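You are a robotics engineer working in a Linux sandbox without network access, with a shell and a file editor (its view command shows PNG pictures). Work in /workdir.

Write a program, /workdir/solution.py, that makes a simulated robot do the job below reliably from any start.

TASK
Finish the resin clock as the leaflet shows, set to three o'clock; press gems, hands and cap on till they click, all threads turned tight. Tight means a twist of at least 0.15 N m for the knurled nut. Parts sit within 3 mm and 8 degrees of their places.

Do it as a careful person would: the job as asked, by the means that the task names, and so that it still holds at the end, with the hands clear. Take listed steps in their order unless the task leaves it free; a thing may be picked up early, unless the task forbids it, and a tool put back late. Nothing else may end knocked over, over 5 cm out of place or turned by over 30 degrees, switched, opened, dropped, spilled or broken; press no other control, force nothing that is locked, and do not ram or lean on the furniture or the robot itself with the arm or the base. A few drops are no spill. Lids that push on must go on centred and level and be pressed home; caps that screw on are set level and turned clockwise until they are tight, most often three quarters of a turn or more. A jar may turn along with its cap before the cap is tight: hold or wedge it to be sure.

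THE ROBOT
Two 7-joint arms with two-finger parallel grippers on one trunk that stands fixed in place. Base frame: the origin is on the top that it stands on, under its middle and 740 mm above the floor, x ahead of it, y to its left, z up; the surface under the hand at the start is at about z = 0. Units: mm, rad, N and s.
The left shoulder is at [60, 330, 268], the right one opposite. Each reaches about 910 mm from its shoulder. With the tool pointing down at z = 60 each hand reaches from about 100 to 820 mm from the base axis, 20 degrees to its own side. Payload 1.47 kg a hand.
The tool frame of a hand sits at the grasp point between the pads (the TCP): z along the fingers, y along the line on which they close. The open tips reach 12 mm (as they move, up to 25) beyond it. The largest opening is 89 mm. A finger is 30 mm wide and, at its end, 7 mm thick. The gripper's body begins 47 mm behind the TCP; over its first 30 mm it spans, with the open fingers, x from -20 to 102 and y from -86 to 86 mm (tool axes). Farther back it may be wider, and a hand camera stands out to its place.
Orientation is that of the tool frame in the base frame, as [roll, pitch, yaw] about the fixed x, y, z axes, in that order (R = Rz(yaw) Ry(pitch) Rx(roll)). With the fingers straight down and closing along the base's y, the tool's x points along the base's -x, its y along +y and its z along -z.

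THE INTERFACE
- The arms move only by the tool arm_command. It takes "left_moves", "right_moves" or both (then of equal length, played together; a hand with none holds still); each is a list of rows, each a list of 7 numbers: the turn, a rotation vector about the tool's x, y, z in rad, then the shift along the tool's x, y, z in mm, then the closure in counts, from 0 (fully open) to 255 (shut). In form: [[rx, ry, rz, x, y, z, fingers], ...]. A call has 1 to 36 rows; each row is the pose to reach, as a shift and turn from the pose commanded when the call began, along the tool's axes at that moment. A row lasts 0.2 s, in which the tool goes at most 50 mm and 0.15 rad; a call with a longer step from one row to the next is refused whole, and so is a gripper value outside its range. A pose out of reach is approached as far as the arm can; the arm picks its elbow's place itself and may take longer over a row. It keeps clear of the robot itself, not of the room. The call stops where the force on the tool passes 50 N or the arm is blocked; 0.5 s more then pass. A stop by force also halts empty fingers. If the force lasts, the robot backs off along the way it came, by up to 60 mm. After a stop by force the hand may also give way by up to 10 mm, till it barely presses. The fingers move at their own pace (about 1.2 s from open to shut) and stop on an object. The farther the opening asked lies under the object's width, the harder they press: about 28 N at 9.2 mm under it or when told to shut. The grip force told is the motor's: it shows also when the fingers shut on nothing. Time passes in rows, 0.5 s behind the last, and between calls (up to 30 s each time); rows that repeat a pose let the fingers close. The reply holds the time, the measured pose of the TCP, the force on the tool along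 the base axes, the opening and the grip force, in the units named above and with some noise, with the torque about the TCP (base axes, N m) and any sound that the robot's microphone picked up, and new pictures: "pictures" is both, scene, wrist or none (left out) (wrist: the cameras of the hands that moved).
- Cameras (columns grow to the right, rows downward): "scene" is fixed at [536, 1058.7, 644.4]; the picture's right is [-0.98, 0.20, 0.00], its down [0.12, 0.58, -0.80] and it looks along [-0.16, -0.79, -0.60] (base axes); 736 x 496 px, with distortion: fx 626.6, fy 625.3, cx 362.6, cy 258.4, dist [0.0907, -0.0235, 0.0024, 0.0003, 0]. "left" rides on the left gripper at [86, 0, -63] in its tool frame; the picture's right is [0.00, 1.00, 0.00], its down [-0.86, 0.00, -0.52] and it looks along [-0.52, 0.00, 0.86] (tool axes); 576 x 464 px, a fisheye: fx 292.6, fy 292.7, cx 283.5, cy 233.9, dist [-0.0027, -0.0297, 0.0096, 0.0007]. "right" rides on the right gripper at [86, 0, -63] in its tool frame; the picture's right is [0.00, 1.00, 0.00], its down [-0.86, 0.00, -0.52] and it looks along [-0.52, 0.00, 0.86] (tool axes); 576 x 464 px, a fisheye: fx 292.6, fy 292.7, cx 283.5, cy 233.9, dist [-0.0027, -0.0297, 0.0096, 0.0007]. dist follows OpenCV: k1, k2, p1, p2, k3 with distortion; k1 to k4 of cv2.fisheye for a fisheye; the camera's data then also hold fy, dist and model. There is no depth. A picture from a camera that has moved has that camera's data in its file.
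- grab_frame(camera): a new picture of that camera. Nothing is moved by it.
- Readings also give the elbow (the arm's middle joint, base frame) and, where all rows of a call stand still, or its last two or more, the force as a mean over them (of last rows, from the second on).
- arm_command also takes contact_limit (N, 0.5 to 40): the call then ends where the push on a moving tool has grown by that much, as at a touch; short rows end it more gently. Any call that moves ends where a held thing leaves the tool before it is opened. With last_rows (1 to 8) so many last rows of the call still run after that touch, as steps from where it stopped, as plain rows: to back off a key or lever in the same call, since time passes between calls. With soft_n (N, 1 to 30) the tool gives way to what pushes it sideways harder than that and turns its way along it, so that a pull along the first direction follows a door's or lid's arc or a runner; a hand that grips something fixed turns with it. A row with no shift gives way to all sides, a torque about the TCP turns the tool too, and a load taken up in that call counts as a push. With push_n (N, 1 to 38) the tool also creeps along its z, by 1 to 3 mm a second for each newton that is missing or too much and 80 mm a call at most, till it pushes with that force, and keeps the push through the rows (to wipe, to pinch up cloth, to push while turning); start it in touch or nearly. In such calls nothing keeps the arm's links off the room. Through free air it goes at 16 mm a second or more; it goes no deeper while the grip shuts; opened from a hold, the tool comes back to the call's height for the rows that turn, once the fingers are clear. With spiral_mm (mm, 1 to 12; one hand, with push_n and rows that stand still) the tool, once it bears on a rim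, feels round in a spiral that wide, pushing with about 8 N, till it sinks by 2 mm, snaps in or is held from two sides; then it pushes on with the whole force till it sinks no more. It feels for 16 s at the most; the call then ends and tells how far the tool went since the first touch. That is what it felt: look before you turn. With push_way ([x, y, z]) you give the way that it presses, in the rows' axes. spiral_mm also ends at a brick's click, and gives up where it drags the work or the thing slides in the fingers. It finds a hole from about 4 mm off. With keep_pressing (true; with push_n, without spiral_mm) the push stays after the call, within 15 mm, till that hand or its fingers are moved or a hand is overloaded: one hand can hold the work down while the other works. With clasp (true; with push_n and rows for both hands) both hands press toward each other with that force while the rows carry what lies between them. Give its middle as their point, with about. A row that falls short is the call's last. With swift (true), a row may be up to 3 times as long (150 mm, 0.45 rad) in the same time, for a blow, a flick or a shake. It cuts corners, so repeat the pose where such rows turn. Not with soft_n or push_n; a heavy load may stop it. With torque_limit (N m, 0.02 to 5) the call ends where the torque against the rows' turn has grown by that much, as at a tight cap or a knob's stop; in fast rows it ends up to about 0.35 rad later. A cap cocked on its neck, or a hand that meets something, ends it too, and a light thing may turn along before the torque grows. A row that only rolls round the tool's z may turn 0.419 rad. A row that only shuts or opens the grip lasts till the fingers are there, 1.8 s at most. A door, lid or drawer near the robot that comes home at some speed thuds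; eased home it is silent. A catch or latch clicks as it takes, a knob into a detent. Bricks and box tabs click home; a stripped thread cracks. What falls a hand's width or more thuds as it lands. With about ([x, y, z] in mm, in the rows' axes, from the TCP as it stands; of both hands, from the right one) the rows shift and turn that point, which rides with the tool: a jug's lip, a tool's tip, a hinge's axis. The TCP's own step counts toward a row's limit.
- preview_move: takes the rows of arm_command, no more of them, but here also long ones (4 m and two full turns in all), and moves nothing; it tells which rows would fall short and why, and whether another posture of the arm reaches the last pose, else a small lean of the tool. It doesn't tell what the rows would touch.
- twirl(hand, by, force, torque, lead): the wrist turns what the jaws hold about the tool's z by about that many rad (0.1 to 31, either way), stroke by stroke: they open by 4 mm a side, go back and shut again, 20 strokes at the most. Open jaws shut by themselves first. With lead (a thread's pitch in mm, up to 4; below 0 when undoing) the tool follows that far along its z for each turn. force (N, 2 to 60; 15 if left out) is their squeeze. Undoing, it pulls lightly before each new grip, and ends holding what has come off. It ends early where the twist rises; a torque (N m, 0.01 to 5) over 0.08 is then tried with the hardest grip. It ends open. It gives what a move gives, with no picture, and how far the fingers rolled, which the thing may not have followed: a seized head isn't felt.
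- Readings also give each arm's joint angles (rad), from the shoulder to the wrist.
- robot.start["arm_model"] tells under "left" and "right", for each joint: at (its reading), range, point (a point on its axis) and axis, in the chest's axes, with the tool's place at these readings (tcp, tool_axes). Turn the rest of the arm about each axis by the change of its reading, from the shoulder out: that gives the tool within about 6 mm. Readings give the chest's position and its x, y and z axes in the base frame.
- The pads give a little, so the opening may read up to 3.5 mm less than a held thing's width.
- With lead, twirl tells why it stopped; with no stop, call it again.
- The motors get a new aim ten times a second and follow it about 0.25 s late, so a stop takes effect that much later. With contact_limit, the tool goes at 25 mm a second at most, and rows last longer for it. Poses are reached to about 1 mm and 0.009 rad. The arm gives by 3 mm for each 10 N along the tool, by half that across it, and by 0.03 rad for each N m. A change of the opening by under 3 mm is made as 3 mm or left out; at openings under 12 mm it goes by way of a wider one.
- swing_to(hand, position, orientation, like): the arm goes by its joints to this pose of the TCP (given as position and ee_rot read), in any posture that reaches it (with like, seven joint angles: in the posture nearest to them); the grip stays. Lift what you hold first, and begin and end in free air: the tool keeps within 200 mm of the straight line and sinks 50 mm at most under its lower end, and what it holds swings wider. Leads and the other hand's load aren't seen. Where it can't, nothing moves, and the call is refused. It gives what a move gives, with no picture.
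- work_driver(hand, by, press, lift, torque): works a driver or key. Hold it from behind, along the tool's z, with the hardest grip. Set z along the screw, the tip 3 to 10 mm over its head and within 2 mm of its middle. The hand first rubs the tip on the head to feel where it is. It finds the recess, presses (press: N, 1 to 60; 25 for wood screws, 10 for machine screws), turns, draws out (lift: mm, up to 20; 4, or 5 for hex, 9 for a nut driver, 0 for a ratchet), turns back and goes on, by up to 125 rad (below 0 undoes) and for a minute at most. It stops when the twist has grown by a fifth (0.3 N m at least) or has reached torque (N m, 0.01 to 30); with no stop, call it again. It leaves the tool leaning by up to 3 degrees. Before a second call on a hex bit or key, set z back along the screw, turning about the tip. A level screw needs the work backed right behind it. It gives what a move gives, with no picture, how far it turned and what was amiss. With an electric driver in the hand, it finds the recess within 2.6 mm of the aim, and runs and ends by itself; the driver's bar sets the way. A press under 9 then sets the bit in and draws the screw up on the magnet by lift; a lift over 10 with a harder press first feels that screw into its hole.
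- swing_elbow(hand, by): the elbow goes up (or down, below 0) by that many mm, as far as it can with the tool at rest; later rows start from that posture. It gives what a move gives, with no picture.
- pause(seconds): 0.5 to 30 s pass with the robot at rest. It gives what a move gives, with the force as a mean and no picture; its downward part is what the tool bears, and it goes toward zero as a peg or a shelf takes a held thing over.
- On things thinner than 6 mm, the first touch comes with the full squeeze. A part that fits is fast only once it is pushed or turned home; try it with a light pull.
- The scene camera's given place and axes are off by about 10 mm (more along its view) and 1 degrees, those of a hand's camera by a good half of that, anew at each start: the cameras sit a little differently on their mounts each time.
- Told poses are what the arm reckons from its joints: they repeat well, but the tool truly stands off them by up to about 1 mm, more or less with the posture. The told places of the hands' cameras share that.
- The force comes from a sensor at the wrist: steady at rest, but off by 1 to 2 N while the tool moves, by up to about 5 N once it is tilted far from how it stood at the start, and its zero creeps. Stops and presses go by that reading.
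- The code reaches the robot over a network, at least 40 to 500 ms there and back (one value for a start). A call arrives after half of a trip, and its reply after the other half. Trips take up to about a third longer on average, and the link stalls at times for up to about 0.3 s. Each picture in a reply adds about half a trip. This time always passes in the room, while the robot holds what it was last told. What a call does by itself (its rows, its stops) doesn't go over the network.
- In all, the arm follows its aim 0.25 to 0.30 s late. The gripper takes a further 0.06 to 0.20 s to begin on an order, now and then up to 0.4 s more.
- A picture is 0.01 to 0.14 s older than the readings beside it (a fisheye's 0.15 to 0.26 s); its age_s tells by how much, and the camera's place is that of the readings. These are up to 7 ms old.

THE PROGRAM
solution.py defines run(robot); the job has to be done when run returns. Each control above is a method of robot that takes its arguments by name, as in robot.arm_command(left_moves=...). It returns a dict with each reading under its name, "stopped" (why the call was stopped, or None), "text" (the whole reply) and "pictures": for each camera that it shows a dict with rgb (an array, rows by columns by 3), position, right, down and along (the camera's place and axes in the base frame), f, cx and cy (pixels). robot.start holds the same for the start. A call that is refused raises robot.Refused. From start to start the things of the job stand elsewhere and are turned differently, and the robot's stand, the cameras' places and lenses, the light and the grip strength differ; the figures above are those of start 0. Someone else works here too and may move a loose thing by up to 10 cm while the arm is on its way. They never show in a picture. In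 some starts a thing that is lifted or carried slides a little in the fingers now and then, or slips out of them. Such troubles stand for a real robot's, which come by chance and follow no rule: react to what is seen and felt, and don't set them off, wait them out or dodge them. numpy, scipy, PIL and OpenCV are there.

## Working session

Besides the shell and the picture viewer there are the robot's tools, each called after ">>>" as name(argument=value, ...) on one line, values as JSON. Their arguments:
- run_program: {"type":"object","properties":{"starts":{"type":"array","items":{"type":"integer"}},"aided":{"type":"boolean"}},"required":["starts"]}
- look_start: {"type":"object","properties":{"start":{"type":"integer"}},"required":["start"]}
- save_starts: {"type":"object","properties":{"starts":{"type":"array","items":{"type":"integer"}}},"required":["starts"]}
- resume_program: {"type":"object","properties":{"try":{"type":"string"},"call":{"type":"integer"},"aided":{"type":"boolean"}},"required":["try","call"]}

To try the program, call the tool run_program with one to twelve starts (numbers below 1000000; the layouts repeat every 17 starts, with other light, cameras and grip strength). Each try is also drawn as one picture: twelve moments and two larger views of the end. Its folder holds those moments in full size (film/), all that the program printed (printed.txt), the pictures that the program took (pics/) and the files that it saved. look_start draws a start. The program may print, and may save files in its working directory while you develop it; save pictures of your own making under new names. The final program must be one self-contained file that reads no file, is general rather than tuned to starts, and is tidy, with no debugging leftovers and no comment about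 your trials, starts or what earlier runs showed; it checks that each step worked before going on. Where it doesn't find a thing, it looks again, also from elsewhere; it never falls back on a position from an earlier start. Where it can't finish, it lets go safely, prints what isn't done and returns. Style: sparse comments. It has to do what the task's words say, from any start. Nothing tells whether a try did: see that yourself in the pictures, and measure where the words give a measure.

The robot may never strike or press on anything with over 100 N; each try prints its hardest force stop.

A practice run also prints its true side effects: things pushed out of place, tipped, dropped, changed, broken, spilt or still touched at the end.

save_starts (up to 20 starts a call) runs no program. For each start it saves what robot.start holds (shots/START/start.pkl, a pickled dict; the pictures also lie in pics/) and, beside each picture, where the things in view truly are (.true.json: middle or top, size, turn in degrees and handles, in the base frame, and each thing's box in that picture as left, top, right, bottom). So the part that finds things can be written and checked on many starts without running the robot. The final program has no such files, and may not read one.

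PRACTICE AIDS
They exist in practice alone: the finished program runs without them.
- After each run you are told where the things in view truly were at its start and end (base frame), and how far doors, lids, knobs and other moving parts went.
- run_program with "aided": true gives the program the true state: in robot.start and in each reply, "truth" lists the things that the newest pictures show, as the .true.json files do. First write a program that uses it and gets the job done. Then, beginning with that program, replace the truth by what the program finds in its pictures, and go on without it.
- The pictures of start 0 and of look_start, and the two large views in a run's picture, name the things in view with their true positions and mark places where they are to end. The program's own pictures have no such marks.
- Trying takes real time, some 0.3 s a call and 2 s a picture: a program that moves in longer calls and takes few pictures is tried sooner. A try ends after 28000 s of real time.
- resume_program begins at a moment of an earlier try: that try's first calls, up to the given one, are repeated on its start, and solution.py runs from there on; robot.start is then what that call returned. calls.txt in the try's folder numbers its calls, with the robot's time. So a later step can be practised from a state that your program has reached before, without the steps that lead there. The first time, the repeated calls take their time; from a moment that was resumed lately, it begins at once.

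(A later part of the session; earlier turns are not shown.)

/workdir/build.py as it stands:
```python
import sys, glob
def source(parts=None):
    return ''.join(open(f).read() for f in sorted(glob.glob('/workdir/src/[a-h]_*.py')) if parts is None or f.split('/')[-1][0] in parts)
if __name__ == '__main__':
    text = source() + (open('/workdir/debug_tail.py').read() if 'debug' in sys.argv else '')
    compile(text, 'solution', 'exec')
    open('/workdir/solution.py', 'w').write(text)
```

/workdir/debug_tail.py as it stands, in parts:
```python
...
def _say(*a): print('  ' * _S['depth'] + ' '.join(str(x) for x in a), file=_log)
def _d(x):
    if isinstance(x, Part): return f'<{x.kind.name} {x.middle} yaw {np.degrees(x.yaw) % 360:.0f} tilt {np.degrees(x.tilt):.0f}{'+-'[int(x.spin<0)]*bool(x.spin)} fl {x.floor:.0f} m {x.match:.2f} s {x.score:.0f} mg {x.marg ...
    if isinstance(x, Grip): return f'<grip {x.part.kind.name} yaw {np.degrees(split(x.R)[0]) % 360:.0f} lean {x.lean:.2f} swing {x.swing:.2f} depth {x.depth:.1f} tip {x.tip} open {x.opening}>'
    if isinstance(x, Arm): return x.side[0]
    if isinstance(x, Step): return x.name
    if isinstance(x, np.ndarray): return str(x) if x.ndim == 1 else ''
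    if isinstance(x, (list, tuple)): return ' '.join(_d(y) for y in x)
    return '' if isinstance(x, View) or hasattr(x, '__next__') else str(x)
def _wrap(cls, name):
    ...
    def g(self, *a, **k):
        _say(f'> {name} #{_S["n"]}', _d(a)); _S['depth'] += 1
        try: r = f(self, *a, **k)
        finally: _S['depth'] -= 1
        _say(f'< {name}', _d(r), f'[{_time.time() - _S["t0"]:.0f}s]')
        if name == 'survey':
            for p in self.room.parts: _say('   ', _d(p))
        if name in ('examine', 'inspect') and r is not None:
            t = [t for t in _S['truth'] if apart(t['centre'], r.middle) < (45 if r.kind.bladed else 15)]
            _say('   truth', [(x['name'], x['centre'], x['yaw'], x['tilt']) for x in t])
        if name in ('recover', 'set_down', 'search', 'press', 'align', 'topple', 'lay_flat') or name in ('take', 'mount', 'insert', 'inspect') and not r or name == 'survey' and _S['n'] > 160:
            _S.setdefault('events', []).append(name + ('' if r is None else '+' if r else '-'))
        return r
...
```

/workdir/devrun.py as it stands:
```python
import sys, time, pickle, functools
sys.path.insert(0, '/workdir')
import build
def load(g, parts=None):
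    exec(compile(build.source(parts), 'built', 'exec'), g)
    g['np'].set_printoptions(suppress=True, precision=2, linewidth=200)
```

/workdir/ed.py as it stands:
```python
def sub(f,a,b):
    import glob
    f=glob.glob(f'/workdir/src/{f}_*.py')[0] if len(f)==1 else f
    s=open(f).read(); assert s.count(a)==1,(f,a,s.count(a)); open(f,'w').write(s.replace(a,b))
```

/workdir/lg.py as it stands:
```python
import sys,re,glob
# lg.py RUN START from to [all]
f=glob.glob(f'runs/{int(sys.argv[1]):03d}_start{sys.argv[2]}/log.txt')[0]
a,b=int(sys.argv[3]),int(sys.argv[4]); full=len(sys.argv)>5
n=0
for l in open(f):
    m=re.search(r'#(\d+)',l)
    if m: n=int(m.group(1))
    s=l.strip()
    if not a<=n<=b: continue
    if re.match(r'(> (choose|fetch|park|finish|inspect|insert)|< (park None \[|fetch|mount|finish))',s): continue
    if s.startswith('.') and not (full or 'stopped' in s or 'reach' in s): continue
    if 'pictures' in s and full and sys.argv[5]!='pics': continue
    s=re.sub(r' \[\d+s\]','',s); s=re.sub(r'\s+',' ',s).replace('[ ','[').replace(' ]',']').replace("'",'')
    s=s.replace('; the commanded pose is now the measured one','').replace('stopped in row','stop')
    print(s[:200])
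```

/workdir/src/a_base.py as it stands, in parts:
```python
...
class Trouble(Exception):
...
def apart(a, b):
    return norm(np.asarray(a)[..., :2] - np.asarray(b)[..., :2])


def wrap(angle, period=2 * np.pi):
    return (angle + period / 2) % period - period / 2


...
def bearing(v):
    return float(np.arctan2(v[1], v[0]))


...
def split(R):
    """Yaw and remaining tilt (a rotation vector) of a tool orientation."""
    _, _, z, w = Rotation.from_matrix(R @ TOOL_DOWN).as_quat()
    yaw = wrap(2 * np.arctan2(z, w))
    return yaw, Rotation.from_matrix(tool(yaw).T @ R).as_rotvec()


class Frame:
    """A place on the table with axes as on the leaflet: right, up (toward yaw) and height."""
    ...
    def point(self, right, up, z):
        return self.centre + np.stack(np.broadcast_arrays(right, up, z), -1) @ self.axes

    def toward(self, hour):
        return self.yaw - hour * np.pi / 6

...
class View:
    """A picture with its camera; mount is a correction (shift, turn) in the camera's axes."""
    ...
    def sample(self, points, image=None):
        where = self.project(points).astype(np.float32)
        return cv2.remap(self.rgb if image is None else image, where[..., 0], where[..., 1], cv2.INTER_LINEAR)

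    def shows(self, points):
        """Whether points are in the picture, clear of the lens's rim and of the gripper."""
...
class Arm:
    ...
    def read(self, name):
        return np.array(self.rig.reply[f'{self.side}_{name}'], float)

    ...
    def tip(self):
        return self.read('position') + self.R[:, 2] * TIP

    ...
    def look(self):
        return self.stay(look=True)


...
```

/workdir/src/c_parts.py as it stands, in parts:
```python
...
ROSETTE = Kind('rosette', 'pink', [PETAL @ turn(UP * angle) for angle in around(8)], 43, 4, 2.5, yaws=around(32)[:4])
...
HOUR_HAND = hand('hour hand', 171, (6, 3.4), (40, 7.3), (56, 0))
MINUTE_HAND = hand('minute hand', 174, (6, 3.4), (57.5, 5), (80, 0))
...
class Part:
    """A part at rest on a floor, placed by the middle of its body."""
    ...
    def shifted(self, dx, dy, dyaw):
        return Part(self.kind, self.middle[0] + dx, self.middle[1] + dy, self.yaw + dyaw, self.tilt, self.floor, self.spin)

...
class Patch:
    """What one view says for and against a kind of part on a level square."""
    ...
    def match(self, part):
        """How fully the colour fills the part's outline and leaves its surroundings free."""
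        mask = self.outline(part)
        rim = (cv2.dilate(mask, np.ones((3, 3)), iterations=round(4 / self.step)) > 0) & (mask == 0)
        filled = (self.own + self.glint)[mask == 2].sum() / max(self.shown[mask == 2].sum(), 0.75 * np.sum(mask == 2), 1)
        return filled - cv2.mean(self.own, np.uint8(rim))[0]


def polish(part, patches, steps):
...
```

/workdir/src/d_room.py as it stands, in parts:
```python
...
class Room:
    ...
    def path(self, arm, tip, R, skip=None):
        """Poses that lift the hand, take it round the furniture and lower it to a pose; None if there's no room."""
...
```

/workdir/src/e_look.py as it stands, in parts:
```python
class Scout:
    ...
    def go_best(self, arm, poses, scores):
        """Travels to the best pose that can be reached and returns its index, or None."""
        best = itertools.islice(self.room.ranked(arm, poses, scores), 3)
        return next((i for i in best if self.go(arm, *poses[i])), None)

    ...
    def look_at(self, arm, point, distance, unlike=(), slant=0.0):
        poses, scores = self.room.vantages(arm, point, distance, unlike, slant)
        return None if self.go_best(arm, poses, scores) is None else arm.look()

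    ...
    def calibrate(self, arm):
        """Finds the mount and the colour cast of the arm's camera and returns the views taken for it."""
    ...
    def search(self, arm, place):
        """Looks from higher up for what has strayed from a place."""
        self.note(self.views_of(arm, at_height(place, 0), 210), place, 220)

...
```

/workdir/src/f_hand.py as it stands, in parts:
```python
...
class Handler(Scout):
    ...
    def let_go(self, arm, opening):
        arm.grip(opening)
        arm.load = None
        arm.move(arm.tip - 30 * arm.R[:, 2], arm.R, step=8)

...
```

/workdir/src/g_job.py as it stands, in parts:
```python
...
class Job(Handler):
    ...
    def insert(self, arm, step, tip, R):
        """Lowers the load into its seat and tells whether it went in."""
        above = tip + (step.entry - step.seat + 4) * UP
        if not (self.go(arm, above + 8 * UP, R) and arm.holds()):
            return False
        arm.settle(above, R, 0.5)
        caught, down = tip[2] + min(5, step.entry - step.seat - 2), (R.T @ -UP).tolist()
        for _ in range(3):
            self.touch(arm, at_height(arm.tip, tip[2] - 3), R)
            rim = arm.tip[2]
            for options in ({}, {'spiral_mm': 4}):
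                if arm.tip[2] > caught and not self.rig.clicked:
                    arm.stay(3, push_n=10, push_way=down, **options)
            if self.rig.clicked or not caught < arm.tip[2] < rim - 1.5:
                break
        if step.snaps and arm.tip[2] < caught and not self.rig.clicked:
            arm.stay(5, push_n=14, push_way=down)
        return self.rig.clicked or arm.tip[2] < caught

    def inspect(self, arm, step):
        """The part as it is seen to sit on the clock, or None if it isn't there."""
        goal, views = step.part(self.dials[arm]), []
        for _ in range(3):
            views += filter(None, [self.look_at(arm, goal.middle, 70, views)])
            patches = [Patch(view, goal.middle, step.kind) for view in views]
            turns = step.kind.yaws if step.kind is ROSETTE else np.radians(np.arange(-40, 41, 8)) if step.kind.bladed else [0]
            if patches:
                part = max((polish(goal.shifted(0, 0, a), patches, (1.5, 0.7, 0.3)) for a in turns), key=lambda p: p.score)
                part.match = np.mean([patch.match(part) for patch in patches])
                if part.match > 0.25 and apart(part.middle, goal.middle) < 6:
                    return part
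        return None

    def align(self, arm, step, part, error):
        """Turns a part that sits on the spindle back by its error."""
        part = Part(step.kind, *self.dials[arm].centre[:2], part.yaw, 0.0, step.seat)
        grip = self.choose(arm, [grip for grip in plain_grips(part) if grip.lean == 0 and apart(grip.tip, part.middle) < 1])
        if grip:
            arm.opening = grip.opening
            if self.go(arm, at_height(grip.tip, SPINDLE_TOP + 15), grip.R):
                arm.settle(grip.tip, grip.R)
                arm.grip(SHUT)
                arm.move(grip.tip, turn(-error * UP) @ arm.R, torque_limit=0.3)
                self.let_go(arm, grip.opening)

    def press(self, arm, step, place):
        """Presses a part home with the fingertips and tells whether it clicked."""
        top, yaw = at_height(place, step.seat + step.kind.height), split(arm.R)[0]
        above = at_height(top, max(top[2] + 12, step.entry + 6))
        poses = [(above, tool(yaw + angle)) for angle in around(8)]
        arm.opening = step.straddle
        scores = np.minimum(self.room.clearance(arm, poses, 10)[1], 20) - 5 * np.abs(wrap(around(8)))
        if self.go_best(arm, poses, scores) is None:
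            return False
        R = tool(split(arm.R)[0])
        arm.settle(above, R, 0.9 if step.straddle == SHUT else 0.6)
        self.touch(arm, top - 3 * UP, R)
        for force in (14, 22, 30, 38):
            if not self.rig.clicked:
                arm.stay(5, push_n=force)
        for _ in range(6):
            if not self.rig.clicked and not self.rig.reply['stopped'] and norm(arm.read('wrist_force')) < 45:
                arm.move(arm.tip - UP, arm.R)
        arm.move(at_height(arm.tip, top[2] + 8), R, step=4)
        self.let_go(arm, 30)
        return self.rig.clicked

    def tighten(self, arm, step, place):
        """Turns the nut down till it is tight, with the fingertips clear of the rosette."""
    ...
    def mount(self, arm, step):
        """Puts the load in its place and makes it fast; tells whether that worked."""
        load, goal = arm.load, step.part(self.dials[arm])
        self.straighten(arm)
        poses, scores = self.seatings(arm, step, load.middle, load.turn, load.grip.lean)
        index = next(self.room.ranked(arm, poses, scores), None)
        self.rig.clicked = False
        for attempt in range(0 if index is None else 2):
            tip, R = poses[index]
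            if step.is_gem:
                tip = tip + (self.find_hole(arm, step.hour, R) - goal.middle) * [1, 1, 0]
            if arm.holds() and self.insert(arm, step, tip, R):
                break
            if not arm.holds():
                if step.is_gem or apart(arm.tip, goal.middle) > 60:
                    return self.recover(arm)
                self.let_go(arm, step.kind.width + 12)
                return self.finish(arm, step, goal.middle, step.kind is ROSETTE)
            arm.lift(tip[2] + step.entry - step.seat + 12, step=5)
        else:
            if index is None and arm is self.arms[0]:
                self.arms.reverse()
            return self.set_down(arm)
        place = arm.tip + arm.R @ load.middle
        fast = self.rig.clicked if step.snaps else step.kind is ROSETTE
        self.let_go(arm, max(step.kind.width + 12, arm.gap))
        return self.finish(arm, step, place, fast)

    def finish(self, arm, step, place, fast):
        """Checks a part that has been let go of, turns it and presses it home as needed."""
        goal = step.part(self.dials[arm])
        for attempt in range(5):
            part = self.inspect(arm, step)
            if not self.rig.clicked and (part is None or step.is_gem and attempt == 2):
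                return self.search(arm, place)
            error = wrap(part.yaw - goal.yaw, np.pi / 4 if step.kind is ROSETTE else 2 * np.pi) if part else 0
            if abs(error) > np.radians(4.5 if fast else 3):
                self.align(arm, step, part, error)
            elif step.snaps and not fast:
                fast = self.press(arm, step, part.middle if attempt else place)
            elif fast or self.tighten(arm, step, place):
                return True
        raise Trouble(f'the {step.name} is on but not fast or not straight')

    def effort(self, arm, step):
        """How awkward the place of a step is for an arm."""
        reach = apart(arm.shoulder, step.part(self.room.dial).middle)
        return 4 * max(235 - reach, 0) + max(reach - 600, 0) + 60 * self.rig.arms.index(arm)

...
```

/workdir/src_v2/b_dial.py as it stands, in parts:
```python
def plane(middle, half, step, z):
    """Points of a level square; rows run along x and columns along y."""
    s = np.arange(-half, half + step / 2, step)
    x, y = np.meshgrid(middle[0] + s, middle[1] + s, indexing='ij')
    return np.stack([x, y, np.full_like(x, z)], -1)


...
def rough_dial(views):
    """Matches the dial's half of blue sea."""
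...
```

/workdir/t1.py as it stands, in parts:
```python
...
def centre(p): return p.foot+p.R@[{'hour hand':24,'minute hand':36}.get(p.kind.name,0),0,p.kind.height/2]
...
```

```bash
cd /workdir; cat > hands.py <<'EOF'
import glob,re,sys,numpy as np
for f in sorted(glob.glob('runs/0*/log.txt')):
    if int(f[5:8])<int(sys.argv[1]): continue
    L=open(f).read().split('\n'); out=[]
    for name in ('hour hand','minute hand'):
        seq=[];on=False;force=0
        for l in L:
            s=l.strip()
            if s.startswith('> mount') : on=name in s
            if s.startswith('< mount'): on=False
            if not on: continue
            if s.startswith('! held') or s.startswith('truth'):
                m=re.search(r"\('%s', (?:array\()?\[[^\]]*\]\)?, (-?[\d.]+), (\d+)"%name,s)
                if m: seq.append(('h' if s[0]=='!' else '')+f'{(float(m[1])+22.5)%45-22.5:+.0f}'+('t'+m[2] if int(m[2])>1 else ''))
            if s.startswith('< inspect <'): seq.append('(%+.0f)'%((float(re.search(r'yaw (\d+)',s)[1])+22.5)%45-22.5))
            if s.startswith('> press'): seq.append('P')
            if s.startswith('> align'): seq.append('A')
            if 'snap' in s: seq.append('*'+(re.search(r"push_n': (\d+)",s) or [0,''])[1])
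        out.append(' '.join(seq))
    print(f[5:-8].replace('_start','/'),out[0].ljust(34),'|',out[1])
EOF
python3 hands.py 27
```

```text
027/1                                    | 
027/13 h+0 (-2) +0 P *22 (-2) +0          | h+0 (+1) +0t5 P *22 (-2) +0
027/3 h+0 (-2) -1 P *14 (-3) +0          | h+0 (+2) +1t5 P *30 (-1) -2
027/4 h+0 (-1) +0 P *14 (+0) +0          | h+0 *14 (+0) -1
027/5 h-1 (-4) -1 P *14 (-2) -1          | h+0 (+2) +0t5 P *14 (+1) +1
027/7 h-1 (-2) -1 P *22 (-2) +0          | h+1 (+4) +2t5 P *22 (+3) +1
027/8 h+1 *14 (+0) +1                    | h+0 (+0) +0t5 P *22 (+1) +1
027/9 h+0 (-1) +0 P *22 (-1) +0          | h+0 *10 (-1) -2
028/3                                    | 
028/9                                    | 
029/1                                    | 
029/10 h+1 *14 (+0) +1                    | h+1 (+6) +6t5 A (+1) +2t5 P *22 (+2) +1
029/11                                    | 
029/13 h+0 (-1) +0 P *22 (-2) +0          | h+0 (+5) +1t5 A (-4) -5t5 P *22 (-1) -3
029/14                                    | 
029/15                                    | 
029/17 h+1 (+0) +1 P *14 (+1) +1          | h-1 *14 (+4) +0
029/19 h+0 (-2) +0 P *14 (-2) +1          | h+0 (+1) +0t5 P *14 (+0) -1
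030/1 h+0 *10 (-1) +0                    | h-1 *14 (+1) +0
030/11 h+0 (-2) +0 P *14 (+0) +1          | h+0 *14 (+1) +0
030/12 h+0 (-1) +0 P *14 (-2) +0          | h-1 (-3) -1t5 P *30 (-1) +0
030/14 h+1 *14 (+2) +2                    | h-1 *14 (+0) -1
030/15 h-1 (-3) -1 P *22 (-3) -1          | h+0 (+1) +1t5 P *30 (+0) +1
030/16 h+0 *14 (-2) +0                    | h+0 (+2) +0t5 P *30 (+1) -1
030/2 h+0 *14 (-1) +0                    | h+0 (+1) +0t5 P *22 (+0) +0
030/6 h-1 *14 (+0) -1                    | h+0 *14 (+1) +0
032/18 h-1 (-1) +0 P *14 (-1) +0          | h-1 *10 (+1) -1
032/20 h+0 (-1) +0 P *14 (+0) +0          | h+0 (+3) +1t5 P *22 (+2) +2
032/21 h+1 (-1) +1 P *22 (+0) +1          | h+0 *14 (-1) +1
032/22 h+0 (-3) +0 P *22 (+0) -1          | h+0 (+4) +2t5 P *22 (+4) +2
032/23 h-2 *14 (-1) -2                    | h+0 (+1) +0t5 P *22 (+1) +0
032/24 h+0 (-3) -1 P *22 (-1) -1          | h+1 (+3) +1t5 P *22 (+4) +2
032/25 h+0 (-3) +0 P *14 (-2) +0          | h+0 (+0) +0t5 P *22 (+0) -1
032/26 h+0 (-3) -1 P *22 (-1) -1          | h+0 (+0) -1t5 P *22 (+1) +2
032/27 h+10 (+11) +11 A (-2) +0 P *30 (+0) +0 | h+2 (+4) +3t5 P *22 (+4) +3
032/28 h-1 (-1) -1 P *22 (-1) -1          | h-1 (+0) -1t5 P *22 (+1) -1
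033/26                                    | 
```

```bash
cd /workdir; cat > t8.py <<'EOF'
import glob,re,sys,os,pickle,numpy as np,dev
from devrun import load
load(globals(),'abcd')
cases=[]
if os.path.exists('handcases.pkl'): cases=pickle.load(open('handcases.pkl','rb'))
else:
  for f in sorted(glob.glob('runs/03[02]*/log.txt')+glob.glob('runs/029*/log.txt')):
    run=f[:-8]; files=sorted(glob.glob(f'{run}/pics/*.png'),key=lambda f:int(f.split('/')[-1].split('_')[0]))
    L=[l.strip() for l in open(f)]
    if not any('< inspect <hour' in l for l in L): continue
    dial=rough_dial([View(dev.pic(x)) for x in files[:3]]); cal={}
    for side in ('left','right'):
        fs=[x for x in files[3:] if side in x]; r=calibrate([View(dev.pic(x)) for x in fs[:5]],dial) or calibrate([View(dev.pic(x)) for x in fs[:8]],dial)
        if not r: continue
        m,d=r; vs=[View(dev.pic(x),m) for x in fs[:5]]; P=plane(d.point(-35,60,0),15,3.,32)
        cal[side]=m,210/np.median(np.vstack([v.sample(P)[v.shows(P)] for v in vs]),0),(*d.centre[:2],d.yaw)
    n=2
    for i,l in enumerate(L):
        if "'pictures': 'wrist'" in l: n+=1; gap=float(re.search(r' g ([\d.]+)',l)[1])
        m=re.match(r'< inspect <(hour hand|minute hand)',l)
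        if m:
            t=re.search(r"\('%s', \[[^\]]*\], (-?[\d.]+), (\d+)"%m[1],L[i+1]); side='left' if 'left' in files[n] else 'right'
            if t: cases.append((files[n],cal[side],gap,m[1],float(t[1]),int(t[2])))
  pickle.dump(cases,open('handcases.pkl','wb'))
E=[]
for f,(m,b,d),gap,name,ty,tilt in cases:
    dial=Frame(*d); kind=HOUR_HAND if 'hour' in name else MINUTE_HAND; v=View(dev.pic(f),m,b,gap)
    goal=Part(kind,*dial.centre[:2],dial.toward(3 if kind is HOUR_HAND else 12),0,51 if kind is HOUR_HAND else 61)
    ps=[Patch(v,goal.middle,kind)]
    a=max((polish(goal.shifted(0,0,x),ps,(1.5,.7,.3)) for x in np.radians(np.arange(-16,17,8))),key=lambda p:p.score)
    c=max((polish(goal.shifted(0,0,x),ps,()) for x in np.radians(np.arange(-16,17,.5))),key=lambda p:p.score)
    w=lambda y:(np.degrees(y)-ty+22.5)%45-22.5
    side=np.degrees(wrap(bearing(v.p-goal.middle)-goal.yaw))
    E.append((kind is HOUR_HAND,tilt,w(a.yaw),w(c.yaw),side,np.degrees(wrap(dial.yaw,np.pi/4))))
E=np.array(E,float); np.set_printoptions(suppress=True,precision=1,linewidth=200)
for h in (1,0):
    for t in (0,1):
        e=E[(E[:,0]==h)&((E[:,1]>1)==t)]
        if len(e): print(h,t,len(e),'free',e[:,2].mean().round(1),e[:,2].std().round(1),np.abs(e[:,2]).max().round(1),'fixed',e[:,3].mean().round(1),e[:,3].std().round(1),np.abs(e[:,3]).max().round(1),'sides',np.unique(e[:,4].round(-1)))
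print('dial yaw',np.unique(E[:,5].round(1)))
EOF
python3 t8.py
```

```text
1 0 38 free -1.3 0.9 3.3 fixed 1.0 0.7 2.5 sides [-180.  -20.   -0.   10.  180.]
0 0 22 free 0.9 1.2 3.5 fixed 0.2 0.6 1.1 sides [-20.   0.  10.  20.  40. 130.]
0 1 17 free 1.0 1.4 5.0 fixed 0.2 1.0 1.6 sides [-20.  -0.  10.  20. 130. 160.]
dial yaw [-0.2 -0.1  0.   0.1]
```

```bash
cd /workdir; python3 - <<'EOF'
import re
from ed import sub
s=open('src/g_job.py').read()
a=s.index('    def inspect('); b=s.index('    def align(')
s=s[:a]+'''    def inspect(self, arm, step):
        """The part as it is seen to sit on the clock, or None if it isn't there."""
        goal, views = step.part(self.dials[arm]), []
        turns = np.radians(np.arange(-40, 41)) if len(step.kind.yaws) > 1 else [0]
        for _ in range(3):
            views += filter(None, [self.look_at(arm, goal.middle, 70, views)])
            patches = [Patch(view, goal.middle, step.kind) for view in views]
            if patches:
                centred = max((polish(goal.shifted(0, 0, a), patches, ()) for a in turns), key=lambda part: part.score)
                part = polish(centred, patches, (1.5, 0.7, 0.3))
                if np.mean([patch.match(part) for patch in patches]) > 0.25 and apart(part.middle, goal.middle) < 6:
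                    return part.shifted(0, 0, centred.yaw - part.yaw)
        return None

'''+s[b:]
a=s.index('        place = arm.tip + arm.R @ load.middle'); b=s.index('    def effort(')
s=s[:a]+'''        place = arm.tip + arm.R @ load.middle
        self.let_go(arm, max(step.kind.width + 12, arm.gap))
        return self.finish(arm, step, place)

    def finish(self, arm, step, place):
        """Checks a part that has been let go of, turns it and makes it fast as needed."""
        goal = step.part(self.dials[arm])
        for attempt in range(7):
            part = self.inspect(arm, step)
            error = wrap(part.yaw - goal.yaw, np.pi / 4 if step.kind is ROSETTE else 2 * np.pi) if part else 0
            if step.snaps and self.rig.clicked:
                if abs(error) > np.radians(9):
                    break
                return True
            if part is None or step.is_gem and attempt == 3:
                return self.search(arm, place)
            if abs(error) > np.radians(3.5 + 0.5 * attempt):
                self.align(arm, step, part, error)
            elif step.snaps:
                self.press(arm, step, part.middle if attempt else place)
            elif step.kind is ROSETTE or self.tighten(arm, step, place):
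                return True
        raise Trouble(f'the {step.name} is on but not fast or not straight')

'''+s[b:]
open('src/g_job.py','w').write(s)
sub('g',"return self.finish(arm, step, goal.middle, step.kind is ROSETTE)","return self.finish(arm, step, goal.middle)")
sub('g',"""        if step.snaps and arm.tip[2] < caught and not self.rig.clicked:""","""        # A hand can't be turned once it has clicked, so it is pressed only after a look.
        if step.snaps and not step.kind.bladed and arm.tip[2] < caught and not self.rig.clicked:""")
sub('g','''"""Presses a part home with the fingertips and tells whether it clicked."""''','''"""Presses on a part with the fingertips, harder and harder, till it clicks."""''')
sub('g',"""        if self.go_best(arm, poses, scores) is None:
            return False
        R = tool""","""        if self.go_best(arm, poses, scores) is None:
            return
        R = tool""")
sub('g',"""        self.let_go(arm, 30)
        return self.rig.clicked
""","""        self.let_go(arm, 30)
""")
sub('debug_tail.py',"""        _say(f'< {name}', _d(r),""","""        if name == 'press': r = self.rig.clicked
        _say(f'< {name}', _d(r),""")
sub('debug_tail.py',"""if name in ('recover', 'set_down', 'search', 'press', 'align', 'topple', 'lay_flat') or name in ('take',""","""if name in ('recover', 'set_down', 'search', 'align', 'topple', 'lay_flat') or name in ('press', 'take',""")
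EOF
python3 build.py debug; python3 lg.py 32 26 0 2000 all | grep -A3 -E "> tighten" | cut -c1-150; for d in runs/03[02]*; do echo -n "$(grep -o 'fingers rolled: [0-9.]*' $d/log.txt | awk '{s+=$3} END {printf "%.1f ", s/6.283}')"; done
```

```text
> tighten #643 r nut [373.9 -218.5 49.2]
. #644 1500 r [374.4 -218.9 86.1] F [1.6 0.9 0.5] g 35.6
. #645 1502 r [374.4 -218.7 86.5] F [1.8 0.8 0.4] g 35.6
. #646 1503 r [373.2 -218.8 46.4] F [2. 0.8 0.1] g 35.6
6.0 6.1 6.0 6.0 6.1 6.2 6.0 5.9 6.0 6.0 6.1 5.9 6.0 5.9 5.9 5.9 5.9 6.0 
```

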